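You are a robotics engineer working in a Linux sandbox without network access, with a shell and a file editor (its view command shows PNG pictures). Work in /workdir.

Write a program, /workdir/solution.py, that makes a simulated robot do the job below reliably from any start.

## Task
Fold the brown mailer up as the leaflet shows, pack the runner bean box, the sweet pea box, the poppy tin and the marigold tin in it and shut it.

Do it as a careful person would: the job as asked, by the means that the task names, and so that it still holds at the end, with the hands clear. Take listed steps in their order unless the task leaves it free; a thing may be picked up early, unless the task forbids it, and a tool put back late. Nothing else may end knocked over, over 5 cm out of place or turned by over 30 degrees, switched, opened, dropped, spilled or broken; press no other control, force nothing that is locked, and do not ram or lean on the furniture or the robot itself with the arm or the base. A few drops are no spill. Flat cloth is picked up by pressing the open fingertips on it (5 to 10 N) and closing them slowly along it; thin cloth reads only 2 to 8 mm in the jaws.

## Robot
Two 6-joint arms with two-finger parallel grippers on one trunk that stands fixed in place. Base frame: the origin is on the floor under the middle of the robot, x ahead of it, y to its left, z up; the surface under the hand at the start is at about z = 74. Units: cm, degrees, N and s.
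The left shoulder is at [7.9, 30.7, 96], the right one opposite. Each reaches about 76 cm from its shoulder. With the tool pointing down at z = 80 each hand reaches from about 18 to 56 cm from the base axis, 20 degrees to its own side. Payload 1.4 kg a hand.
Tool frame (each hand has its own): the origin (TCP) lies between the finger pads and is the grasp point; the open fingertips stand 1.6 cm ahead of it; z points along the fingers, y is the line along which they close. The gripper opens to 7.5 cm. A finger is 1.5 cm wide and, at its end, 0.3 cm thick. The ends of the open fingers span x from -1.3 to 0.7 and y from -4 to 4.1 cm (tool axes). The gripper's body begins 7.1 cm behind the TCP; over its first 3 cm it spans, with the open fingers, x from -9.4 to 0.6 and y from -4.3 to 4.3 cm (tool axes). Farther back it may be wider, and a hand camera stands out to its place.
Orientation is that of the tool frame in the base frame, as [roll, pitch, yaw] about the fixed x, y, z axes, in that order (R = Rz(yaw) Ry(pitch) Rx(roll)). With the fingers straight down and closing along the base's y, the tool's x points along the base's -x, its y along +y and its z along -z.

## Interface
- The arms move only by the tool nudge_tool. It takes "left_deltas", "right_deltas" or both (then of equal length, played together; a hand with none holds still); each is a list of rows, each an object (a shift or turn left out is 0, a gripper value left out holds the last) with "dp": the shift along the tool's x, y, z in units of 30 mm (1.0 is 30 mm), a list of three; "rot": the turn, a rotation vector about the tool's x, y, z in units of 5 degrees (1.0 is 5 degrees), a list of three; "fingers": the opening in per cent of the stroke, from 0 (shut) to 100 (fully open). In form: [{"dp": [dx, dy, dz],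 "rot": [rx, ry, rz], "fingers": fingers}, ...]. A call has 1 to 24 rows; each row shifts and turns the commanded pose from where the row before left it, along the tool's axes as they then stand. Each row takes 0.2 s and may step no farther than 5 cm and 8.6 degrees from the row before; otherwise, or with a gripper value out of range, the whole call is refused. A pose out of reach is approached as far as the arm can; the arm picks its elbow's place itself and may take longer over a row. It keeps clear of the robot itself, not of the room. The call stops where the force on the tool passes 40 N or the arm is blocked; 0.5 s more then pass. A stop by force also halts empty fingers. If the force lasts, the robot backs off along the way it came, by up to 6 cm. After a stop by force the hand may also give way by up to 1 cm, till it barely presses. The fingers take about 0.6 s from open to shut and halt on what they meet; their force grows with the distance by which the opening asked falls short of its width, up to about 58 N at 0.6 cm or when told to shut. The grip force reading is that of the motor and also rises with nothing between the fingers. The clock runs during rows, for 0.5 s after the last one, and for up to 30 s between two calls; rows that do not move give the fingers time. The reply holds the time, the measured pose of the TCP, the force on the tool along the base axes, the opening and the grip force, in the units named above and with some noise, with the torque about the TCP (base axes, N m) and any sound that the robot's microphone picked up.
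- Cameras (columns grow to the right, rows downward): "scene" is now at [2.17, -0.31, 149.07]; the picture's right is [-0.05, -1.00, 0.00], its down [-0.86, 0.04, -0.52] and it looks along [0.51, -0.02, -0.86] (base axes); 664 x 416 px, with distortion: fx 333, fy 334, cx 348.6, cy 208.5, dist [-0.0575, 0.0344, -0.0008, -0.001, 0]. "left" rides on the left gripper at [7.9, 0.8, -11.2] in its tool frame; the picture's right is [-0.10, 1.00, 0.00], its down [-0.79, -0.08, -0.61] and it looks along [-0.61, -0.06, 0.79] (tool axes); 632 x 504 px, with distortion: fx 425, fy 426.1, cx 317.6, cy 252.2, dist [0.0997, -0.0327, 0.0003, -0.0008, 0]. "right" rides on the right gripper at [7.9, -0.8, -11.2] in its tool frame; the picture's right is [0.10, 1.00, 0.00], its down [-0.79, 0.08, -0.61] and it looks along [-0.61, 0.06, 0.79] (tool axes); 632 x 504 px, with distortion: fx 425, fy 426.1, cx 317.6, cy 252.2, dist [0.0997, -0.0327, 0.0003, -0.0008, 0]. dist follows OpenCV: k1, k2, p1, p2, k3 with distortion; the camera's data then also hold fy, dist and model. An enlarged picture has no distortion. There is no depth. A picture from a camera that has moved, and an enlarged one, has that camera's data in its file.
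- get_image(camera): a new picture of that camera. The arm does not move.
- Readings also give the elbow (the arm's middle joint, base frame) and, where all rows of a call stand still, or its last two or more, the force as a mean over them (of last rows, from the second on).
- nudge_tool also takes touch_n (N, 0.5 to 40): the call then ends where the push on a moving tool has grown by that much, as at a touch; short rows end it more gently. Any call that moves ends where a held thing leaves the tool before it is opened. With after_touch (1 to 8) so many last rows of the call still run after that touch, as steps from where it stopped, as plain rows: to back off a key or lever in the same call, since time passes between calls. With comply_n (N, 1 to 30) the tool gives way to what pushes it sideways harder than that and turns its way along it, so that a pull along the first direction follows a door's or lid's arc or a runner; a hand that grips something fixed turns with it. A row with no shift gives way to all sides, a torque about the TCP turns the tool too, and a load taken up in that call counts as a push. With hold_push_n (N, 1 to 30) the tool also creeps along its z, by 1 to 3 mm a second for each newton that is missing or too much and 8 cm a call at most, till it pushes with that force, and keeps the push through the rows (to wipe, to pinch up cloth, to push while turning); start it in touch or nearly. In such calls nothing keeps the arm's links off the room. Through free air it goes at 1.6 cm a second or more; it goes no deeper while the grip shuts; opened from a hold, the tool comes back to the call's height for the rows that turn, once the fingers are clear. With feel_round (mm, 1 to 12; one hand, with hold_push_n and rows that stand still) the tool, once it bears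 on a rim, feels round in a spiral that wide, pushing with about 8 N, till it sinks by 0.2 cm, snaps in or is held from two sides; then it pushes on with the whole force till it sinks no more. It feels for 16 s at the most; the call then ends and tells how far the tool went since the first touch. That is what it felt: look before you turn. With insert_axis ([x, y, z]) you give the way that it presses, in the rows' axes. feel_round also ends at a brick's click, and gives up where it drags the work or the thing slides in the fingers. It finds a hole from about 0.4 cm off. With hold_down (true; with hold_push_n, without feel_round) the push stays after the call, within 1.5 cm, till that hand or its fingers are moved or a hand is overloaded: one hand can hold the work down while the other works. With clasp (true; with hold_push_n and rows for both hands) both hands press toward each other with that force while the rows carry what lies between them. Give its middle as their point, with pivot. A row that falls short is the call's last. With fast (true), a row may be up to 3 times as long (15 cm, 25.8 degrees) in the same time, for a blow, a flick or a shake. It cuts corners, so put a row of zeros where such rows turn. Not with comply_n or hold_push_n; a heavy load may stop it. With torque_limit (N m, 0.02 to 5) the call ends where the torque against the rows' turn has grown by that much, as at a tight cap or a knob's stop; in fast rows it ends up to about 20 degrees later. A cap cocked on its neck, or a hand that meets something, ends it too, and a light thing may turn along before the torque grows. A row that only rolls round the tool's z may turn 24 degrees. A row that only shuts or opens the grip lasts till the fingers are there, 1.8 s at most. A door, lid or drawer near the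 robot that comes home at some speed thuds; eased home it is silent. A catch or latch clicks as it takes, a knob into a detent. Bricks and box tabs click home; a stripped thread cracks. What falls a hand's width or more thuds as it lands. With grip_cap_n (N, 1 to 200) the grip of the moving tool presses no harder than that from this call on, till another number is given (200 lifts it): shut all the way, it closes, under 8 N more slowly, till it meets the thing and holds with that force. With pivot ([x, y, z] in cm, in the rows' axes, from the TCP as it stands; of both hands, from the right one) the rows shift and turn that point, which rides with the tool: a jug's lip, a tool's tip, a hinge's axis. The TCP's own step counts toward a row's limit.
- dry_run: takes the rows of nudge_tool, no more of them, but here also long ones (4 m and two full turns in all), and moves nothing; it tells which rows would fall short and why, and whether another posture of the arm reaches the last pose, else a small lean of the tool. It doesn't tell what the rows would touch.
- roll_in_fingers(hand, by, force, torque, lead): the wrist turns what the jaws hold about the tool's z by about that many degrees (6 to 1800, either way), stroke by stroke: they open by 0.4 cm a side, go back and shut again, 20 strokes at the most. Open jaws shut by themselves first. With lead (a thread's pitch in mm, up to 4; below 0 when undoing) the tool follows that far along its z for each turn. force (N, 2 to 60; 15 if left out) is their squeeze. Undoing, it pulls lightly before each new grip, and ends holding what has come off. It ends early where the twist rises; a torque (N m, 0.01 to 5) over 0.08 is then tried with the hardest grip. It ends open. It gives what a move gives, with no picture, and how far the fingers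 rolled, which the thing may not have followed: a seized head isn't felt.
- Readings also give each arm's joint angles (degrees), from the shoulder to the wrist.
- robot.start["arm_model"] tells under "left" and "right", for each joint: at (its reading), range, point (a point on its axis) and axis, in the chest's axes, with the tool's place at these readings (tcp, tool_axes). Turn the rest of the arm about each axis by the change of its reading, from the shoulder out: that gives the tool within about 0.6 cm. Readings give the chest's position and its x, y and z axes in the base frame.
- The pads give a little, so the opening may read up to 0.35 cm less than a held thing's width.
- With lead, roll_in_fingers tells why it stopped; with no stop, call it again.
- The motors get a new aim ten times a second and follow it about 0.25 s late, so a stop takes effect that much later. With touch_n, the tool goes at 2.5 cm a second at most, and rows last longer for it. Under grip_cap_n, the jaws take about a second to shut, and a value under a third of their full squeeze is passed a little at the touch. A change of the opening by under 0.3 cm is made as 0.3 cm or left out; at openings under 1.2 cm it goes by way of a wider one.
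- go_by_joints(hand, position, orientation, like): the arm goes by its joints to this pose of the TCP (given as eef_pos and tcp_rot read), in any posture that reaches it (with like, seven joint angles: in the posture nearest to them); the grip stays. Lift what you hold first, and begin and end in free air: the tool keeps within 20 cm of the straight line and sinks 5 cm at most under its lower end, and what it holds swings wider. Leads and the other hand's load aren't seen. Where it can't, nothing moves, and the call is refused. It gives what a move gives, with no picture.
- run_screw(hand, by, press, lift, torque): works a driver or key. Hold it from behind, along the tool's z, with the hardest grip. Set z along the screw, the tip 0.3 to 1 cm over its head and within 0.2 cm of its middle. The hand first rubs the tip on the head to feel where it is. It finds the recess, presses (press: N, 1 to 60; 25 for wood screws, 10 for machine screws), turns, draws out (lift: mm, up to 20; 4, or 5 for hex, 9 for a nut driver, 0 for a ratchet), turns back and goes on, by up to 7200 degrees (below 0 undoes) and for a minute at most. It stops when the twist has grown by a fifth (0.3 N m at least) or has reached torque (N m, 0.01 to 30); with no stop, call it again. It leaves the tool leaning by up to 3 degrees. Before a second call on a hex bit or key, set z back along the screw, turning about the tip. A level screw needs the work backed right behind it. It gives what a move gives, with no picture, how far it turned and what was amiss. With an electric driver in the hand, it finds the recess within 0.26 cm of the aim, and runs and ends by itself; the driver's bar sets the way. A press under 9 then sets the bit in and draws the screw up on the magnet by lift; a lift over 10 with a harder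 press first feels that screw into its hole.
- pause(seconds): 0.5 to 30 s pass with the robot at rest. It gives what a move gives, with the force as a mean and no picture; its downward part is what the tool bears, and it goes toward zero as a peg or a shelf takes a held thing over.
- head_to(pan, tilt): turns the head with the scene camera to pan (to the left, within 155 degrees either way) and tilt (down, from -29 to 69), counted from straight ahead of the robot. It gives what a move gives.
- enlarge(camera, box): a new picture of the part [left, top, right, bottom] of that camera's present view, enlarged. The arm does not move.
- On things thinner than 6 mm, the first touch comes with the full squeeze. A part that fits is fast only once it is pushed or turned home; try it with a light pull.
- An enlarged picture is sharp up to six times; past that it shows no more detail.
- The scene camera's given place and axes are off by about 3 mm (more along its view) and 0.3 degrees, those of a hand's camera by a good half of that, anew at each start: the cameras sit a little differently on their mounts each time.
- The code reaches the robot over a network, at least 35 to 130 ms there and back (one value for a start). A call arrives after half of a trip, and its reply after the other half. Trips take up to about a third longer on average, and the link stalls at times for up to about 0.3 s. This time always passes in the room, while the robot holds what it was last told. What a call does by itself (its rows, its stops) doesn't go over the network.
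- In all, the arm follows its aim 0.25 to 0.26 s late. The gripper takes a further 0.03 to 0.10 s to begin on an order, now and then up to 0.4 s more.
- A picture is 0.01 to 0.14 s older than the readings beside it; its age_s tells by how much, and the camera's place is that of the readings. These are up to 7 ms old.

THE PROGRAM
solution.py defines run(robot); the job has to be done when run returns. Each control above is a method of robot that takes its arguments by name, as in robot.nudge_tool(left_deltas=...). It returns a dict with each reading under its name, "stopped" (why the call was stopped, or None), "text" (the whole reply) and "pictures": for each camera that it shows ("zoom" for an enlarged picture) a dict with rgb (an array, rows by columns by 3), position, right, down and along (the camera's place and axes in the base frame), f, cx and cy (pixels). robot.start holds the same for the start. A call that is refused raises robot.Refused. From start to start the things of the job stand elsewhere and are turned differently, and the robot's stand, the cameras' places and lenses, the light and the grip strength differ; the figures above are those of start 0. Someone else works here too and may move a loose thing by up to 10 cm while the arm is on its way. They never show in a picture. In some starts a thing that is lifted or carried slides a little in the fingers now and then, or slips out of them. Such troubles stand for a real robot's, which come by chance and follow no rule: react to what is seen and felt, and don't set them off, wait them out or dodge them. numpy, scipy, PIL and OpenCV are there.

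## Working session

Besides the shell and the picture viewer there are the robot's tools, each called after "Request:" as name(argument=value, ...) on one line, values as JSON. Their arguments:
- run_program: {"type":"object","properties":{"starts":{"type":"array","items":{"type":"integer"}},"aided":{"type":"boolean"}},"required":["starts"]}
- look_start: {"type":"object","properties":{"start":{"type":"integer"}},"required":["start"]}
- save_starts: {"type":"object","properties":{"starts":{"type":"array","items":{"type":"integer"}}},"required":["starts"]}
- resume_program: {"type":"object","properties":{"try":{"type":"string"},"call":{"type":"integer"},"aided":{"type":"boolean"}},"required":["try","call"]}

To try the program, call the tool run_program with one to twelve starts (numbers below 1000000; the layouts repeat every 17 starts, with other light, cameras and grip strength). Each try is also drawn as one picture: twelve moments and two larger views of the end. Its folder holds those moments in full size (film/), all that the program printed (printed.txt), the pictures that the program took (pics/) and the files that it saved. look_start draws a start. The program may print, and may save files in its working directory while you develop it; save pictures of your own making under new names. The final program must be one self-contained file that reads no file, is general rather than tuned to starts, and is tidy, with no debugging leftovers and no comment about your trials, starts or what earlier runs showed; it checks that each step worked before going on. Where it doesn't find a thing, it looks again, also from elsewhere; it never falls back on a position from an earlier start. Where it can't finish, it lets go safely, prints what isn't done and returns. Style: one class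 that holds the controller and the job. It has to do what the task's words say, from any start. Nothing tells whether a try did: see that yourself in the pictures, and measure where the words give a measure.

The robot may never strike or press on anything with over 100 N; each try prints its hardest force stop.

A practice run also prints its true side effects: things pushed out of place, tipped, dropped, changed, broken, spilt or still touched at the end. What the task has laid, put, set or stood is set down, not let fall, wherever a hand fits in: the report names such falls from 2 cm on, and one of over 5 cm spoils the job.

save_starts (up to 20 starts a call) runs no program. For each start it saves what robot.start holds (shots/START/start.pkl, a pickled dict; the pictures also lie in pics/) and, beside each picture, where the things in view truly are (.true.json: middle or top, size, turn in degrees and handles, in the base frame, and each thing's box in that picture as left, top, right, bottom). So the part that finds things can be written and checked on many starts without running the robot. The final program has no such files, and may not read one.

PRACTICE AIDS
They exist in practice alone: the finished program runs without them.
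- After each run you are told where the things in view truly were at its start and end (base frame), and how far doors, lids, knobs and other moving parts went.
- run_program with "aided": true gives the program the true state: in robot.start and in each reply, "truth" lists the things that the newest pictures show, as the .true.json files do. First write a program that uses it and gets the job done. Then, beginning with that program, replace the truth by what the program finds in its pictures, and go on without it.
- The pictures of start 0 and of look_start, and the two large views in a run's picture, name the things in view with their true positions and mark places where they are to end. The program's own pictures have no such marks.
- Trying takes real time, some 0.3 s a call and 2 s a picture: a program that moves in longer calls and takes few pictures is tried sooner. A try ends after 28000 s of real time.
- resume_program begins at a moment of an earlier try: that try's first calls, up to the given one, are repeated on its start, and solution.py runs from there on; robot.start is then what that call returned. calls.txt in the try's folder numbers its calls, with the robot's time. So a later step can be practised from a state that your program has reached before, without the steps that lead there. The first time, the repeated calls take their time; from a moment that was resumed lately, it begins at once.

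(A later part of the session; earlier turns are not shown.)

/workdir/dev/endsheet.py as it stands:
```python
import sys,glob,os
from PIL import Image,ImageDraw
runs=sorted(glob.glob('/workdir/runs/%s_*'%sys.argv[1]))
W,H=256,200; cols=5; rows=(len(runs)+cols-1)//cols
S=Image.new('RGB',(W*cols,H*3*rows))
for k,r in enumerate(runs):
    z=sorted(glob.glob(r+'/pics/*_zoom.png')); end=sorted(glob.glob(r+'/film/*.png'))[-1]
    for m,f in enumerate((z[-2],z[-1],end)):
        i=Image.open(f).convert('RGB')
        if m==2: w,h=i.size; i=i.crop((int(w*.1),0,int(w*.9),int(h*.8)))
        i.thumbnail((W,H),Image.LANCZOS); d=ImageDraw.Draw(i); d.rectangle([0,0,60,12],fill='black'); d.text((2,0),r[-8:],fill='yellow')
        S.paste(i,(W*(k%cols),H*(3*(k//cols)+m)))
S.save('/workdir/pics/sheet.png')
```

Request:
run_program(starts=[385,386,387,388,389,390,391,392,393,394], aided=false)

```text
start 385: the program ran to its end; ended at 1024 s after 405 calls; force stops 0; side effects: none; picture: runs/158_start385/film.png
truly, at the start (base frame, cm): brown mailer middle [55.2, -15.1, 74.1], turned 109.0 degrees; runner bean box middle [73.7, 17.8, 75.0], turned -89.0 degrees; brown mailer inside top [54.8, -15.3, 74.3], turned 109.0 degrees; sweet pea box middle [40.6, 11.4, 74.9], turned 163.0 degrees; poppy tin middle [64.3, -47.7, 74.8], turned 128.0 degrees; marigold tin middle [50.9, -40.0, 74.8], turned -94.0 degrees; brown mailer right lid wing middle [35.4, -10.3, 74.1], turned to 0.0 degrees (shut 90.0, open 0.0); brown mailer right back ear middle [43.2, -6.3, 74.1], turned to 0.0 degrees (shut 90.0, open 0.0); brown mailer right inner wall middle [48.8, 3.2, 74.1], turned to 0.0 degrees (shut 90.0, open 0.0); brown mailer right wall top middle [49.8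, 0.2, 74.1], turned to 0.0 degrees (shut 90.0, open 0.0); brown mailer right outer wall middle [50.9, -2.9, 74.1], turned to -0.0 degrees (shut 90.0, open 0.0); brown mailer lid middle [39.1, -20.7, 74.1], turned to -0.0 degrees (shut 90.0, open 0.0); brown mailer tuck flap middle [31.6, -23.3, 74.1], turned to -0.0 degrees (shut 90.0, open 0.0); brown mailer back wall middle [47.1, -17.9, 74.1], turned to -0.0 degrees (shut 90.0, open 0.0); brown mailer right front ear middle [59.1, -0.8, 74.1], turned to -0.0 degrees (shut 90.0, open 0.0); brown mailer left lid wing middle [42.7, -31.2, 74.1], turned to 0.0 degrees (shut 90.0, open 0.0)
truly, at the end (base frame, cm): brown mailer middle [40.3, -3.3, 74.1], turned -89.0 degrees; sweet pea box middle [40.6, -6.2, 75.2], turned 179.0 degrees; brown mailer right wall top middle [40.5, -13.0, 80.0], turned to 82.8 degrees (shut 90.0, open 0.0); brown mailer right front ear middle [37.3, -13.1, 77.0], turned to 89.5 degrees (shut 90.0, open 0.0); brown mailer right outer wall middle [40.5, -13.4, 77.1], turned to 89.6 degrees (shut 90.0, open 0.0); brown mailer right inner wall middle [40.5, -12.6, 77.2], turned to 96.5 degrees (shut 90.0, open 0.0); brown mailer right lid wing middle [40.5, -11.9, 77.6], turned to 98.8 degrees (shut 90.0, open 0.0); drain plate middle [49.0, 76.5, 74.9], turned -90.0 degrees
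truly, parts that move: brown mailer right lid wing turns from 90 (shut) to 0 (open) degrees: 0 at the start, 0 to 165.4 on the way, 98.8 at the end; brown mailer right back ear turns from 90 (shut) to 0 (open) degrees: 0 at the start, -18 to 152.6 on the way, 89.5 at the end; brown mailer right inner wall turns from 90 (shut) to 0 (open) degrees: 0 at the start, 0 to 105.7 on the way, 96.5 at the end; brown mailer right wall top turns from 90 (shut) to 0 (open) degrees: 0 at the start, -0.1 to 98.4 on the way, 82.8 at the end; brown mailer right outer wall turns from 90 (shut) to 0 (open) degrees: -0 at the start, -0 to 90.8 on the way, 89.6 at the end; brown mailer lid turns from 90 (shut) to 0 (open) degrees: -0 at the start, -7.2 to 91.2 on the way, 91.2 at the end; brown mailer tuck flap turns from 90 (shut) to 0 (open) degrees: -0 at the start, -0 to 116.4 on the way, 88.3 at the end; brown mailer back wall turns from 90 (shut) to 0 (open) degrees: -0 at the start, -0 to 144 on the way, 91.2 at the end
The mailer is folded, packed and shut.

start 386: the program ran to its end; ended at 1001 s after 407 calls; force stops 0; side effects: none; picture: runs/158_start386/film.png
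truly, at the start (base frame, cm): brown mailer middle [40.6, 2.8, 74.1], turned -98.0 degrees; runner bean box middle [59.9, 25.6, 75.0], turned 107.0 degrees; brown mailer inside top [41.0, 2.8, 74.3], turned -98.0 degrees; sweet pea box middle [39.5, 33.7, 74.9], turned 64.0 degrees; poppy tin middle [44.2, -25.5, 74.8], turned -159.0 degrees; marigold tin middle [57.8, -24.0, 74.8], turned -19.0 degrees; brown mailer right front ear middle [30.5, -8.1, 74.1], turned to -0.0 degrees (shut 90.0, open 0.0); brown mailer right outer wall middle [38.7, -10.0, 74.1], turned to -0.0 degrees (shut 90.0, open 0.0); brown mailer right wall top middle [38.3, -13.2, 74.1], turned to 0.0 degrees (shut 90.0, open 0.0); brown mailer right inner wall middle [37.8, -16.4, 74.1], turned to 0.0 degrees (shut 90.0, open 0.0); brown mailer front wall middle [32.1, 4.0, 74.1], turned to 0.0 degrees (shut 90.0, open 0.0); brown mailer right back ear middle [47.2, -10.5, 74.1], turned to 0.0 degrees (shut 90.0, open 0.0); brown mailer back wall middle [49.1, 1.6, 74.1], turned to -0.0 degrees (shut 90.0, open 0.0); brown mailer right lid wing middle [55.9, -10.5, 74.1], turned to 0.0 degrees (shut 90.0, open 0.0); brown mailer left front ear middle [34.0, 16.1, 74.1], turned to -0.0 degrees (shut 90.0, open 0.0); brown mailer left outer wall middle [42.4, 15.7, 74.1], turned to -0.0 degrees (shut 90.0, open 0.0)
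truly, at the end (base frame, cm): brown mailer middle [41.2, 3.0, 74.1], turned -91.0 degrees; sweet pea box middle [41.4, -0.1, 75.2], turned -3.0 degrees; brown mailer left wall top middle [41.4, 12.7, 80.0], turned to 82.6 degrees (shut 90.0, open 0.0); brown mailer left front ear middle [38.2, 12.8, 77.0], turned to 89.5 degrees (shut 90.0, open 0.0); brown mailer left outer wall middle [41.4, 13.1, 77.1], turned to 89.6 degrees (shut 90.0, open 0.0); brown mailer left inner wall middle [41.4, 12.4, 77.2], turned to 96.6 degrees (shut 90.0, open 0.0); brown mailer left lid wing middle [41.4, 11.6, 77.6], turned to 98.0 degrees (shut 90.0, open 0.0)
truly, parts that move: brown mailer right front ear turns from 90 (shut) to 0 (open) degrees: -0 at the start, -8.5 to 163.6 on the way, 89.5 at the end; brown mailer right outer wall turns from 90 (shut) to 0 (open) degrees: -0 at the start, -0 to 90.6 on the way, 89.6 at the end; brown mailer right wall top turns from 90 (shut) to 0 (open) degrees: 0 at the start, 0 to 95.7 on the way, 82.7 at the end; brown mailer right inner wall turns from 90 (shut) to 0 (open) degrees: 0 at the start, 0 to 110.2 on the way, 96.6 at the end; brown mailer front wall turns from 90 (shut) to 0 (open) degrees: 0 at the start, -0.3 to 141.3 on the way, 89.2 at the end; brown mailer right back ear turns from 90 (shut) to 0 (open) degrees: 0 at the start, -8.1 to 152.4 on the way, 89.5 at the end; brown mailer back wall turns from 90 (shut) to 0 (open) degrees: -0 at the start, -0 to 144.7 on the way, 91.2 at the end; brown mailer right lid wing turns from 90 (shut) to 0 (open) degrees: 0 at the start, 0 to 166.5 on the way, 99.7 at the end
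The mailer is folded, packed and shut.

start 387: the program ran to its end; ended at 1003 s after 410 calls; force stops 0; side effects: none; picture: runs/158_start387/film.png
truly, at the start (base frame, cm): brown mailer middle [27.0, 11.5, 74.1], turned -123.0 degrees; runner bean box middle [42.6, 44.3, 75.0], turned -136.0 degrees; brown mailer inside top [27.3, 11.3, 74.3], turned -123.0 degrees; sweet pea box middle [31.2, 42.4, 74.9], turned -174.0 degrees; poppy tin middle [41.3, -24.1, 74.8], turned -62.0 degrees; marigold tin middle [23.2, -31.4, 74.8], turned -159.0 degrees; brown mailer left outer wall middle [34.1, 22.4, 74.1], turned to -0.0 degrees (shut 90.0, open 0.0); brown mailer left wall top middle [35.8, 25.1, 74.1], turned to 0.0 degrees (shut 90.0, open 0.0); brown mailer left front ear middle [26.6, 26.4, 74.1], turned to -0.0 degrees (shut 90.0, open 0.0); brown mailer left inner wall middle [37.6, 27.8, 74.1], turned to 0.0 degrees (shut 90.0, open 0.0); brown mailer left back ear middle [40.7, 17.2, 74.1], turned to 0.0 degrees (shut 90.0, open 0.0); brown mailer front wall middle [19.8, 16.2, 74.1], turned to 0.0 degrees (shut 90.0, open 0.0); brown mailer back wall middle [34.2, 6.8, 74.1], turned to -0.0 degrees (shut 90.0, open 0.0); brown mailer left lid wing middle [47.3, 11.5, 74.1], turned to 0.0 degrees (shut 90.0, open 0.0); brown mailer lid middle [41.2, 2.3, 74.1], turned to -0.0 degrees (shut 90.0, open 0.0); brown mailer right outer wall middle [19.9, 0.6, 74.1], turned to -0.0 degrees (shut 90.0, open 0.0)
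truly, at the end (base frame, cm): brown mailer middle [39.2, 3.4, 74.1], turned -89.0 degrees; sweet pea box middle [39.4, 0.2, 75.2], turned 168.0 degrees; brown mailer left wall top middle [39.1, 13.2, 80.0], turned to 83.2 degrees (shut 90.0, open 0.0); brown mailer left front ear middle [35.9, 13.1, 76.9], turned to 89.5 degrees (shut 90.0, open 0.0); brown mailer left outer wall middle [39.1, 13.5, 77.1], turned to 89.6 degrees (shut 90.0, open 0.0); brown mailer left inner wall middle [39.1, 12.8, 77.2], turned to 96.1 degrees (shut 90.0, open 0.0); brown mailer left lid wing middle [39.2, 12.1, 77.6], turned to 97.8 degrees (shut 90.0, open 0.0)
truly, parts that move: brown mailer left outer wall turns from 90 (shut) to 0 (open) degrees: -0 at the start, -0 to 90.4 on the way, 89.6 at the end; brown mailer left wall top turns from 90 (shut) to 0 (open) degrees: 0 at the start, 0 to 98.7 on the way, 83.2 at the end; brown mailer left front ear turns from 90 (shut) to 0 (open) degrees: -0 at the start, -10.1 to 162 on the way, 89.5 at the end; brown mailer left inner wall turns from 90 (shut) to 0 (open) degrees: 0 at the start, 0 to 102 on the way, 96.1 at the end; brown mailer left back ear turns from 90 (shut) to 0 (open) degrees: 0 at the start, -23.4 to 150.7 on the way, 89.5 at the end; brown mailer front wall turns from 90 (shut) to 0 (open) degrees: 0 at the start, 0 to 141.2 on the way, 89.3 at the end; brown mailer back wall turns from 90 (shut) to 0 (open) degrees: -0 at the start, -0 to 146.1 on the way, 91.1 at the end; brown mailer left lid wing turns from 90 (shut) to 0 (open) degrees: 0 at the start, 0 to 166.5 on the way, 97.8 at the end
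The mailer is folded, packed and shut.

start 388: the program ran to its end; ended at 940 s after 375 calls; force stops 0; side effects: none; picture: runs/158_start388/film.png
truly, at the start (base frame, cm): brown mailer middle [41.6, -19.6, 74.1], turned 13.0 degrees; runner bean box middle [59.2, 8.7, 75.0], turned -46.0 degrees; brown mailer inside top [41.5, -19.2, 74.3], turned 13.0 degrees; sweet pea box middle [47.4, 26.3, 74.9], turned 68.0 degrees; poppy tin middle [43.5, -49.5, 74.8], turned 111.0 degrees; marigold tin middle [37.0, -38.8, 74.8], turned -14.0 degrees; brown mailer left outer wall middle [28.9, -22.5, 74.1], turned to -0.0 degrees (shut 90.0, open 0.0); brown mailer left wall top middle [25.8, -23.2, 74.1], turned to -0.0 degrees (shut 90.0, open 0.0); brown mailer left front ear middle [31.5, -30.5, 74.1], turned to -0.0 degrees (shut 90.0, open 0.0); brown mailer left inner wall middle [22.7, -23.9, 74.1], turned to -0.0 degrees (shut 90.0, open 0.0); brown mailer left back ear middle [27.8, -14.1, 74.1], turned to 0.0 degrees (shut 90.0, open 0.0); brown mailer front wall middle [43.5, -27.9, 74.1], turned to 0.0 degrees (shut 90.0, open 0.0); brown mailer back wall middle [39.7, -11.3, 74.1], turned to -0.0 degrees (shut 90.0, open 0.0); brown mailer left lid wing middle [27.1, -5.4, 74.1], turned to 0.0 degrees (shut 90.0, open 0.0); brown mailer lid middle [37.9, -3.1, 74.1], turned to -0.0 degrees (shut 90.0, open 0.0); brown mailer right front ear middle [55.4, -25.2, 74.1], turned to -0.0 degrees (shut 90.0, open 0.0)
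truly, at the end (base frame, cm): brown mailer middle [41.1, -3.9, 74.1], turned -85.0 degrees; sweet pea box middle [41.5, -6.7, 75.2], turned 3.0 degrees; brown mailer right wall top middle [41.9, -13.6, 80.0], turned to 83.3 degrees (shut 90.0, open 0.0); brown mailer right front ear middle [38.7, -13.9, 77.0], turned to 89.5 degrees (shut 90.0, open 0.0); drain plate middle [39.0, 76.5, 74.9], turned -90.0 degrees; brown mailer right outer wall middle [41.9, -13.9, 77.1], turned to 89.6 degrees (shut 90.0, open 0.0); brown mailer right inner wall middle [41.8, -13.2, 77.2], turned to 96.0 degrees (shut 90.0, open 0.0); brown mailer right lid wing middle [41.8, -12.5, 77.6], turned to 96.5 degrees (shut 90.0, open 0.0)
truly, parts that move: brown mailer left outer wall turns from 90 (shut) to 0 (open) degrees: -0 at the start, -0 to 90.6 on the way, 89.5 at the end; brown mailer left wall top turns from 90 (shut) to 0 (open) degrees: -0 at the start, -0 to 98.8 on the way, 83.2 at the end; brown mailer left front ear turns from 90 (shut) to 0 (open) degrees: -0 at the start, -17.7 to 166.3 on the way, 89.5 at the end; brown mailer left inner wall turns from 90 (shut) to 0 (open) degrees: -0 at the start, -0 to 106.9 on the way, 96 at the end; brown mailer left back ear turns from 90 (shut) to 0 (open) degrees: 0 at the start, -17 to 162.1 on the way, 89.5 at the end; brown mailer front wall turns from 90 (shut) to 0 (open) degrees: 0 at the start, 0 to 144.2 on the way, 89.2 at the end; brown mailer back wall turns from 90 (shut) to 0 (open) degrees: -0 at the start, -0 to 143.7 on the way, 91.2 at the end; brown mailer left lid wing turns from 90 (shut) to 0 (open) degrees: 0 at the start, 0 to 166.1 on the way, 96.8 at the end
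The mailer is folded, packed and shut.

start 389: the program ran to its end; ended at 951 s after 381 calls; force stops 0; side effects: none; picture: runs/158_start389/film.png
truly, at the start (base frame, cm): brown mailer middle [40.2, 15.1, 74.1], turned 88.0 degrees; runner bean box middle [34.6, 54.4, 75.0], turned -53.0 degrees; brown mailer inside top [39.8, 15.2, 74.3], turned 88.0 degrees; sweet pea box middle [27.8, 43.8, 74.9], turned 92.0 degrees; poppy tin middle [30.3, -23.5, 74.8], turned -115.0 degrees; marigold tin middle [57.7, -15.3, 74.8], turned 98.0 degrees; brown mailer right back ear middle [32.2, 27.6, 74.1], turned to 0.0 degrees (shut 90.0, open 0.0); brown mailer right lid wing middle [23.5, 26.7, 74.1], turned to 0.0 degrees (shut 90.0, open 0.0); brown mailer right wall top middle [40.7, 31.4, 74.1], turned to 0.0 degrees (shut 90.0, open 0.0); brown mailer right outer wall middle [40.6, 28.1, 74.1], turned to -0.0 degrees (shut 90.0, open 0.0); brown mailer right inner wall middle [40.8, 34.6, 74.1], turned to 0.0 degrees (shut 90.0, open 0.0); brown mailer back wall middle [31.7, 15.4, 74.1], turned to -0.0 degrees (shut 90.0, open 0.0); brown mailer lid middle [23.3, 15.6, 74.1], turned to -0.0 degrees (shut 90.0, open 0.0); brown mailer right front ear middle [49.0, 27.1, 74.1], turned to -0.0 degrees (shut 90.0, open 0.0); brown mailer front wall middle [48.8, 14.9, 74.1], turned to 0.0 degrees (shut 90.0, open 0.0); brown mailer left lid wing middle [22.9, 4.6, 74.1], turned to 0.0 degrees (shut 90.0, open 0.0)
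truly, at the end (base frame, cm): brown mailer middle [41.1, 4.2, 74.1], turned -86.0 degrees; sweet pea box middle [41.4, 1.3, 75.2], turned 2.0 degrees; brown mailer left wall top middle [40.5, 14.0, 80.0], turned to 80.9 degrees (shut 90.0, open 0.0); brown mailer left front ear middle [37.3, 13.7, 77.0], turned to 89.5 degrees (shut 90.0, open 0.0); brown mailer left outer wall middle [40.5, 14.3, 77.1], turned to 89.6 degrees (shut 90.0, open 0.0); brown mailer left inner wall middle [40.5, 13.6, 77.2], turned to 98.3 degrees (shut 90.0, open 0.0); brown mailer left lid wing middle [40.6, 12.8, 77.6], turned to 99.5 degrees (shut 90.0, open 0.0)
truly, parts that move: brown mailer right back ear turns from 90 (shut) to 0 (open) degrees: 0 at the start, -0.8 to 158.7 on the way, 89.5 at the end; brown mailer right lid wing turns from 90 (shut) to 0 (open) degrees: 0 at the start, -0.3 to 166.4 on the way, 97.7 at the end; brown mailer right wall top turns from 90 (shut) to 0 (open) degrees: 0 at the start, 0 to 96.7 on the way, 82.2 at the end; brown mailer right outer wall turns from 90 (shut) to 0 (open) degrees: -0 at the start, -0 to 90.7 on the way, 89.6 at the end; brown mailer right inner wall turns from 90 (shut) to 0 (open) degrees: 0 at the start, 0 to 110.3 on the way, 97 at the end; brown mailer back wall turns from 90 (shut) to 0 (open) degrees: -0 at the start, -0 to 142.9 on the way, 91.2 at the end; brown mailer lid turns from 90 (shut) to 0 (open) degrees: -0 at the start, -7 to 91.2 on the way, 91.2 at the end; brown mailer right front ear turns from 90 (shut) to 0 (open) degrees: -0 at the start, -19.9 to 164.7 on the way, 89.5 at the end
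The mailer is folded, packed and shut.

start 390: the program ran to its end; ended at 1023 s after 409 calls; force stops 0; side effects: none; picture: runs/158_start390/film.png
truly, at the start (base frame, cm): brown mailer middle [41.5, 8.9, 74.1], turned 59.0 degrees; runner bean box middle [64.0, 35.4, 75.0], turned 46.0 degrees; brown mailer inside top [41.1, 9.1, 74.3], turned 59.0 degrees; sweet pea box middle [45.1, 36.9, 74.9], turned -119.0 degrees; poppy tin middle [53.7, -19.9, 74.8], turned -43.0 degrees; marigold tin middle [32.1, -18.4, 74.8], turned 1.0 degrees; brown mailer right lid wing middle [32.4, 27.1, 74.1], turned to 0.0 degrees (shut 90.0, open 0.0); brown mailer left inner wall middle [31.6, -7.8, 74.1], turned to 0.0 degrees (shut 90.0, open 0.0); brown mailer left wall top middle [33.2, -5.1, 74.1], turned to 0.0 degrees (shut 90.0, open 0.0); brown mailer left back ear middle [28.0, 2.6, 74.1], turned to 0.0 degrees (shut 90.0, open 0.0); brown mailer right back ear middle [40.4, 23.7, 74.1], turned to 0.0 degrees (shut 90.0, open 0.0); brown mailer left outer wall middle [34.9, -2.3, 74.1], turned to -0.0 degrees (shut 90.0, open 0.0); brown mailer lid middle [26.9, 17.5, 74.1], turned to -0.0 degrees (shut 90.0, open 0.0); brown mailer left lid wing middle [21.2, 8.0, 74.1], turned to 0.0 degrees (shut 90.0, open 0.0); brown mailer back wall middle [34.1, 13.2, 74.1], turned to -0.0 degrees (shut 90.0, open 0.0); brown mailer left front ear middle [42.5, -5.9, 74.1], turned to -0.0 degrees (shut 90.0, open 0.0)
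truly, at the end (base frame, cm): brown mailer middle [39.9, 3.7, 74.1], turned -92.0 degrees; sweet pea box middle [39.9, 0.6, 75.2], turned 176.0 degrees; brown mailer left wall top middle [40.3, 13.5, 80.0], turned to 82.6 degrees (shut 90.0, open 0.0); brown mailer left front ear middle [37.1, 13.6, 77.0], turned to 89.5 degrees (shut 90.0, open 0.0); brown mailer left outer wall middle [40.3, 13.8, 77.1], turned to 89.6 degrees (shut 90.0, open 0.0); brown mailer left inner wall middle [40.2, 13.1, 77.2], turned to 96.7 degrees (shut 90.0, open 0.0); brown mailer left lid wing middle [40.2, 12.4, 77.6], turned to 98.1 degrees (shut 90.0, open 0.0)
truly, parts that move: brown mailer right lid wing turns from 90 (shut) to 0 (open) degrees: 0 at the start, 0 to 166.4 on the way, 99.6 at the end; brown mailer left inner wall turns from 90 (shut) to 0 (open) degrees: 0 at the start, 0 to 111.1 on the way, 96.7 at the end; brown mailer left wall top turns from 90 (shut) to 0 (open) degrees: 0 at the start, 0 to 99.1 on the way, 82.6 at the end; brown mailer left back ear turns from 90 (shut) to 0 (open) degrees: 0 at the start, -15.6 to 146.4 on the way, 89.5 at the end; brown mailer right back ear turns from 90 (shut) to 0 (open) degrees: 0 at the start, -3.1 to 154.6 on the way, 89.5 at the end; brown mailer left outer wall turns from 90 (shut) to 0 (open) degrees: -0 at the start, -0 to 90.5 on the way, 89.6 at the end; brown mailer lid turns from 90 (shut) to 0 (open) degrees: -0 at the start, -8.1 to 91.2 on the way, 91.2 at the end; brown mailer left lid wing turns from 90 (shut) to 0 (open) degrees: 0 at the start, 0 to 166.8 on the way, 98.1 at the end
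The mailer is folded, packed and shut.

start 391: the program ran to its end; ended at 993 s after 391 calls; force stops 0; side effects: none; picture: runs/158_start391/film.png
truly, at the start (base frame, cm): brown mailer middle [55.4, -15.8, 74.1], turned 89.0 degrees; runner bean box middle [48.2, 15.4, 75.0], turned -145.0 degrees; brown mailer inside top [55.0, -15.8, 74.3], turned 89.0 degrees; sweet pea box middle [37.2, 35.2, 74.9], turned -101.0 degrees; poppy tin middle [38.3, -37.8, 74.8], turned -77.0 degrees; marigold tin middle [47.8, -45.8, 74.8], turned -144.0 degrees; brown mailer tuck flap middle [30.4, -15.3, 74.1], turned to -0.0 degrees (shut 90.0, open 0.0); brown mailer left lid wing middle [38.1, -26.5, 74.1], turned to 0.0 degrees (shut 90.0, open 0.0); brown mailer lid middle [38.5, -15.5, 74.1], turned to -0.0 degrees (shut 90.0, open 0.0); brown mailer back wall middle [46.8, -15.6, 74.1], turned to -0.0 degrees (shut 90.0, open 0.0); brown mailer left back ear middle [46.7, -27.9, 74.1], turned to 0.0 degrees (shut 90.0, open 0.0); brown mailer right lid wing middle [38.6, -4.4, 74.1], turned to 0.0 degrees (shut 90.0, open 0.0); brown mailer right back ear middle [47.3, -3.4, 74.1], turned to 0.0 degrees (shut 90.0, open 0.0); brown mailer left outer wall middle [55.1, -28.8, 74.1], turned to -0.0 degrees (shut 90.0, open 0.0); brown mailer left inner wall middle [55.0, -35.2, 74.1], turned to 0.0 degrees (shut 90.0, open 0.0); brown mailer right outer wall middle [55.7, -2.8, 74.1], turned to -0.0 degrees (shut 90.0, open 0.0)
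truly, at the end (base frame, cm): brown mailer middle [41.2, -2.3, 74.1], turned -92.0 degrees; sweet pea box middle [41.0, -5.1, 75.2], turned 176.0 degrees; brown mailer right wall top middle [40.8, -12.1, 80.0], turned to 82.1 degrees (shut 90.0, open 0.0); brown mailer right front ear middle [37.6, -12.0, 76.9], turned to 89.5 degrees (shut 90.0, open 0.0); brown mailer right outer wall middle [40.7, -12.4, 77.1], turned to 89.6 degrees (shut 90.0, open 0.0); brown mailer right inner wall middle [40.8, -11.7, 77.2], turned to 97.1 degrees (shut 90.0, open 0.0); brown mailer right lid wing middle [40.9, -11.0, 77.6], turned to 98.7 degrees (shut 90.0, open 0.0)
truly, parts that move: brown mailer tuck flap turns from 90 (shut) to 0 (open) degrees: -0 at the start, -0 to 116.4 on the way, 88.1 at the end; brown mailer left lid wing turns from 90 (shut) to 0 (open) degrees: 0 at the start, 0 to 165.4 on the way, 99 at the end; brown mailer lid turns from 90 (shut) to 0 (open) degrees: -0 at the start, -6.8 to 91.5 on the way, 91.5 at the end; brown mailer back wall turns from 90 (shut) to 0 (open) degrees: -0 at the start, -0 to 144.8 on the way, 91 at the end; brown mailer left back ear turns from 90 (shut) to 0 (open) degrees: 0 at the start, -19.9 to 152.7 on the way, 89.5 at the end; brown mailer right lid wing turns from 90 (shut) to 0 (open) degrees: 0 at the start, 0 to 164.9 on the way, 98.7 at the end; brown mailer right back ear turns from 90 (shut) to 0 (open) degrees: 0 at the start, -8.1 to 152.7 on the way, 89.5 at the end; brown mailer left outer wall turns from 90 (shut) to 0 (open) degrees: -0 at the start, -0 to 90.5 on the way, 89.6 at the end
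The mailer is folded, packed and shut.

start 392: the program ran to its end; ended at 930 s after 367 calls; force stops 0; side effects: none; picture: runs/158_start392/film.png
truly, at the start (base frame, cm): brown mailer middle [47.0, 2.0, 74.1], turned 14.0 degrees; runner bean box middle [57.6, 47.5, 75.0], turned 133.0 degrees; brown mailer inside top [46.9, 2.4, 74.3], turned 14.0 degrees; sweet pea box middle [44.0, 52.1, 74.9], turned -102.0 degrees; poppy tin middle [45.6, -21.2, 74.8], turned 118.0 degrees; marigold tin middle [64.3, -13.4, 74.8], turned -31.0 degrees; brown mailer left lid wing middle [32.2, 16.0, 74.1], turned to 0.0 degrees (shut 90.0, open 0.0); brown mailer tuck flap middle [41.1, 26.3, 74.1], turned to -0.0 degrees (shut 90.0, open 0.0); brown mailer lid middle [43.0, 18.5, 74.1], turned to -0.0 degrees (shut 90.0, open 0.0); brown mailer left back ear middle [33.1, 7.3, 74.1], turned to 0.0 degrees (shut 90.0, open 0.0); brown mailer back wall middle [45.0, 10.3, 74.1], turned to -0.0 degrees (shut 90.0, open 0.0); brown mailer right lid wing middle [53.8, 21.1, 74.1], turned to 0.0 degrees (shut 90.0, open 0.0); brown mailer left outer wall middle [34.3, -1.0, 74.1], turned to -0.0 degrees (shut 90.0, open 0.0); brown mailer left wall top middle [31.2, -1.8, 74.1], turned to -0.0 degrees (shut 90.0, open 0.0); brown mailer left inner wall middle [28.1, -2.5, 74.1], turned to -0.0 degrees (shut 90.0, open 0.0); brown mailer right back ear middle [56.9, 13.0, 74.1], turned to 0.0 degrees (shut 90.0, open 0.0)
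truly, at the end (base frame, cm): brown mailer middle [41.1, 6.4, 74.1], turned -88.0 degrees; sweet pea box middle [41.5, 3.4, 75.2], turned 179.0 degrees; brown mailer left wall top middle [40.9, 16.2, 80.0], turned to 83.3 degrees (shut 90.0, open 0.0); brown mailer left front ear middle [37.7, 16.1, 76.9], turned to 89.5 degrees (shut 90.0, open 0.0); brown mailer left outer wall middle [40.8, 16.5, 77.1], turned to 89.6 degrees (shut 90.0, open 0.0); brown mailer left inner wall middle [40.9, 15.8, 77.2], turned to 95.9 degrees (shut 90.0, open 0.0); brown mailer left lid wing middle [40.9, 15.0, 77.6], turned to 99.3 degrees (shut 90.0, open 0.0)
truly, parts that move: brown mailer left lid wing turns from 90 (shut) to 0 (open) degrees: 0 at the start, 0 to 166 on the way, 99.3 at the end; brown mailer tuck flap turns from 90 (shut) to 0 (open) degrees: -0 at the start, -0 to 116.3 on the way, 88.2 at the end; brown mailer lid turns from 90 (shut) to 0 (open) degrees: -0 at the start, -7.1 to 91.4 on the way, 91.4 at the end; brown mailer left back ear turns from 90 (shut) to 0 (open) degrees: 0 at the start, -20.3 to 154.6 on the way, 89.5 at the end; brown mailer back wall turns from 90 (shut) to 0 (open) degrees: -0 at the start, -0 to 144.9 on the way, 91 at the end; brown mailer right lid wing turns from 90 (shut) to 0 (open) degrees: 0 at the start, 0 to 164.9 on the way, 98.7 at the end; brown mailer left outer wall turns from 90 (shut) to 0 (open) degrees: -0 at the start, -0 to 90.5 on the way, 89.6 at the end; brown mailer left wall top turns from 90 (shut) to 0 (open) degrees: -0 at the start, -0 to 98.9 on the way, 83.3 at the end
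The mailer is folded, packed and shut.

start 393: the program ran to its end; ended at 978 s after 389 calls; force stops 0; side effects: none; picture: runs/158_start393/film.png
truly, at the start (base frame, cm): brown mailer middle [32.7, -10.1, 74.1], turned -87.0 degrees; runner bean box middle [51.4, 31.8, 75.0], turned -116.0 degrees; brown mailer inside top [33.1, -10.1, 74.3], turned -87.0 degrees; sweet pea box middle [47.2, 10.4, 74.9], turned 110.0 degrees; poppy tin middle [40.0, -43.3, 74.8], turned 119.0 degrees; marigold tin middle [48.1, -28.1, 74.8], turned 106.0 degrees; brown mailer right inner wall middle [33.7, -29.5, 74.1], turned to 0.0 degrees (shut 90.0, open 0.0); brown mailer right wall top middle [33.5, -26.3, 74.1], turned to 0.0 degrees (shut 90.0, open 0.0); brown mailer right front ear middle [24.9, -22.8, 74.1], turned to -0.0 degrees (shut 90.0, open 0.0); pressing disc middle [48.0, 77.0, 75.4], turned -90.0 degrees; brown mailer right outer wall middle [33.4, -23.1, 74.1], turned to -0.0 degrees (shut 90.0, open 0.0); brown mailer right back ear middle [41.7, -21.9, 74.1], turned to 0.0 degrees (shut 90.0, open 0.0); brown mailer left inner wall middle [31.6, 9.3, 74.1], turned to 0.0 degrees (shut 90.0, open 0.0)
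truly, at the end (base frame, cm): brown mailer middle [40.4, -3.5, 74.1], turned -88.0 degrees; sweet pea box middle [40.4, -6.4, 75.2], turned 179.0 degrees; drain plate middle [34.0, 76.5, 74.9], turned -90.0 degrees; brown mailer right wall top middle [40.6, -13.2, 80.0], turned to 82.9 degrees (shut 90.0, open 0.0); brown mailer right front ear middle [37.4, -13.3, 77.0], turned to 89.5 degrees (shut 90.0, open 0.0); brown mailer right outer wall middle [40.6, -13.6, 77.1], turned to 89.6 degrees (shut 90.0, open 0.0); brown mailer right inner wall middle [40.6, -12.9, 77.2], turned to 96.4 degrees (shut 90.0, open 0.0); brown mailer right lid wing middle [40.7, -12.2, 77.6], turned to 96.9 degrees (shut 90.0, open 0.0); pressing disc middle [48.0, 77.0, 75.4], turned -90.0 degrees
truly, parts that move: brown mailer right inner wall turns from 90 (shut) to 0 (open) degrees: 0 at the start, -1.5 to 109.1 on the way, 96.4 at the end; brown mailer right wall top turns from 90 (shut) to 0 (open) degrees: 0 at the start, -2.7 to 97.5 on the way, 82.9 at the end; brown mailer right front ear turns from 90 (shut) to 0 (open) degrees: -0 at the start, -22.3 to 164.6 on the way, 89.5 at the end; brown mailer right outer wall turns from 90 (shut) to 0 (open) degrees: -0 at the start, -0 to 90.7 on the way, 89.6 at the end; brown mailer right back ear turns from 90 (shut) to 0 (open) degrees: 0 at the start, -14.5 to 157.7 on the way, 89.5 at the end; brown mailer left inner wall turns from 90 (shut) to 0 (open) degrees: 0 at the start, 0 to 105.9 on the way, 96.1 at the end; brown mailer front wall turns from 90 (shut) to 0 (open) degrees: 0 at the start, 0 to 145.9 on the way, 89.2 at the end; brown mailer right lid wing turns from 90 (shut) to 0 (open) degrees: 0 at the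 start, 0 to 165.4 on the way, 96.9 at the end
The mailer is folded, packed and shut.

start 394: the program ran to its end; ended at 996 s after 420 calls; force stops 0; side effects: none; picture: runs/158_start394/film.png
truly, at the start (base frame, cm): brown mailer middle [42.8, -4.8, 74.1], turned 15.0 degrees; runner bean box middle [44.5, 31.6, 75.0], turned -125.0 degrees; brown mailer inside top [42.7, -4.4, 74.3], turned 15.0 degrees; sweet pea box middle [24.1, 35.1, 74.9], turned -125.0 degrees; poppy tin middle [36.2, -25.3, 74.8], turned 72.0 degrees; marigold tin middle [29.0, -36.9, 74.8], turned 46.0 degrees; brown mailer left outer wall middle [30.2, -8.1, 74.1], turned to -0.0 degrees (shut 90.0, open 0.0); brown mailer left wall top middle [27.1, -8.9, 74.1], turned to 0.0 degrees (shut 90.0, open 0.0); brown mailer left front ear middle [33.1, -16.0, 74.1], turned to -0.0 degrees (shut 90.0, open 0.0); brown mailer left inner wall middle [24.0, -9.7, 74.1], turned to 0.0 degrees (shut 90.0, open 0.0); brown mailer left lid wing middle [27.8, 8.9, 74.1], turned to 0.0 degrees (shut 90.0, open 0.0); brown mailer left back ear middle [28.8, 0.2, 74.1], turned to 0.0 degrees (shut 90.0, open 0.0); brown mailer front wall middle [45.0, -13.0, 74.1], turned to 0.0 degrees (shut 90.0, open 0.0); brown mailer lid middle [38.5, 11.6, 74.1], turned to -0.0 degrees (shut 90.0, open 0.0); brown mailer tuck flap middle [36.5, 19.4, 74.1], turned to -0.0 degrees (shut 90.0, open 0.0); brown mailer back wall middle [40.6, 3.5, 74.1], turned to -0.0 degrees (shut 90.0, open 0.0)
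truly, at the end (base frame, cm): brown mailer middle [40.8, 0.8, 74.1], turned -89.0 degrees; sweet pea box middle [40.9, -2.1, 75.2], turned 180.0 degrees; brown mailer left wall top middle [40.6, 10.6, 80.0], turned to 83.5 degrees (shut 90.0, open 0.0); brown mailer left front ear middle [37.4, 10.5, 76.9], turned to 89.5 degrees (shut 90.0, open 0.0); brown mailer left outer wall middle [40.6, 10.9, 77.1], turned to 89.6 degrees (shut 90.0, open 0.0); brown mailer left inner wall middle [40.6, 10.2, 77.2], turned to 95.7 degrees (shut 90.0, open 0.0); brown mailer right wall top middle [41.1, -9.0, 80.0], turned to 82.3 degrees (shut 90.0, open 0.0); brown mailer left lid wing middle [40.7, 9.5, 77.6], turned to 97.2 degrees (shut 90.0, open 0.0); brown mailer right front ear middle [37.9, -9.0, 76.9], turned to 89.5 degrees (shut 90.0, open 0.0); brown mailer right outer wall middle [41.1, -9.3, 77.1], turned to 89.6 degrees (shut 90.0, open 0.0)
truly, parts that move: brown mailer left outer wall turns from 90 (shut) to 0 (open) degrees: -0 at the start, -0 to 90.5 on the way, 89.6 at the end; brown mailer left wall top turns from 90 (shut) to 0 (open) degrees: 0 at the start, -0.1 to 98.9 on the way, 83.5 at the end; brown mailer left front ear turns from 90 (shut) to 0 (open) degrees: -0 at the start, -25.6 to 172 on the way, 89.5 at the end; brown mailer left inner wall turns from 90 (shut) to 0 (open) degrees: 0 at the start, -0.2 to 106.6 on the way, 95.7 at the end; brown mailer left lid wing turns from 90 (shut) to 0 (open) degrees: 0 at the start, 0 to 165.5 on the way, 97.2 at the end; brown mailer left back ear turns from 90 (shut) to 0 (open) degrees: 0 at the start, -16 to 156.8 on the way, 89.5 at the end; brown mailer front wall turns from 90 (shut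) to 0 (open) degrees: 0 at the start, 0 to 147.1 on the way, 89.4 at the end; brown mailer lid turns from 90 (shut) to 0 (open) degrees: -0 at the start, -6.4 to 91.5 on the way, 91.4 at the end
The mailer is folded, packed and shut.
```

```bash
cd /workdir; cmp solution.py bak/final_158.py && cmp solution.py runs/158_start385/solution.py && echo "solution.py = the file that ran"; for r in runs/158_*; do echo "$r: $(cat $r/printed.txt | tr '\n' '|') go_by_joints $(grep -c go_by_joints $r/calls.txt) hand pictures $(grep -c get_image $r/calls.txt)"; done; python3 dev/endsheet.py 158
```

```text
solution.py = the file that ran
runs/158_start385: The mailer is folded, packed and shut.| go_by_joints 4 hand pictures 29
runs/158_start386: The mailer is folded, packed and shut.| go_by_joints 2 hand pictures 30
runs/158_start387: The mailer is folded, packed and shut.| go_by_joints 6 hand pictures 29
runs/158_start388: The mailer is folded, packed and shut.| go_by_joints 4 hand pictures 28
runs/158_start389: The mailer is folded, packed and shut.| go_by_joints 4 hand pictures 28
runs/158_start390: The mailer is folded, packed and shut.| go_by_joints 2 hand pictures 29
runs/158_start391: The mailer is folded, packed and shut.| go_by_joints 4 hand pictures 39
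runs/158_start392: The mailer is folded, packed and shut.| go_by_joints 0 hand pictures 28
runs/158_start393: The mailer is folded, packed and shut.| go_by_joints 4 hand pictures 29
runs/158_start394: The mailer is folded, packed and shut.| go_by_joints 6 hand pictures 30
```

View /workdir/pics/sheet.png

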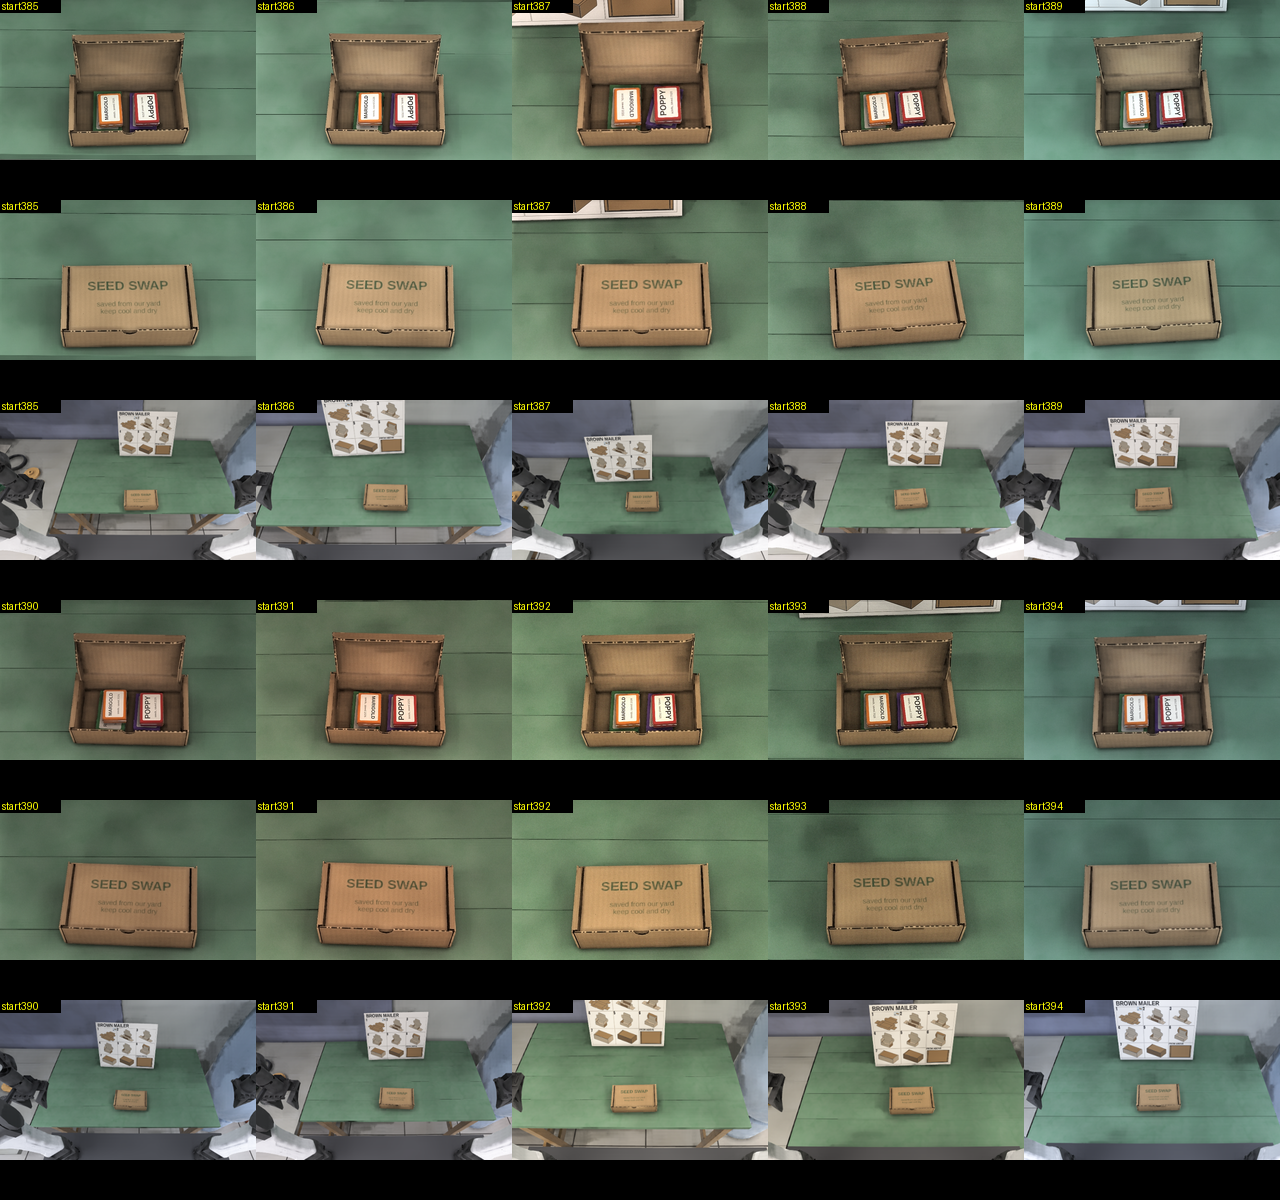

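```bash
cd /workdir && cmp solution.py bak/final_158.py && echo identical && python -c "import ast;t=ast.parse(open('solution.py').read());print([ (type(n).__name__,n.name) for n in t.body if isinstance(n,(ast.ClassDef,ast.FunctionDef))])" && wc -l solution.py && grep -nE "truth|open\(|pickle|imwrite|\.save\(" solution.py | head
```

```text
identical
[('ClassDef', 'Unfinished'), ('ClassDef', 'Interrupted'), ('FunctionDef', 'vec'), ('FunctionDef', 'unit'), ('FunctionDef', 'sin'), ('FunctionDef', 'cos'), ('FunctionDef', 'wrap'), ('FunctionDef', 'turn'), ('FunctionDef', 'turn_of'), ('FunctionDef', 'frame'), ('FunctionDef', 'locked_side'), ('FunctionDef', 'folded'), ('FunctionDef', 'panel_points'), ('FunctionDef', 'hues'), ('FunctionDef', 'colour_cast'), ('FunctionDef', 'camera_pose'), ('FunctionDef', 'posed'), ('FunctionDef', 'project'), ('FunctionDef', 'in_view'), ('FunctionDef', 'sample'), ('FunctionDef', 'depth_in'), ('FunctionDef', 'hand_hull'), ('FunctionDef', 'off_stand'), ('FunctionDef', 'hover'), ('FunctionDef', 'along_edges'), ('FunctionDef', 'blank_model'), ('FunctionDef', 'panel_poses'), ('FunctionDef', 'placed'), ('FunctionDef', 'silhouette'), ('FunctionDef', 'in_sight'), ('FunctionDef', 'crowding'), ('FunctionDef', 'likeness'), ('ClassDef', 'MailerJob'), ('FunctionDef', 'run')]
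2015 solution.py
```

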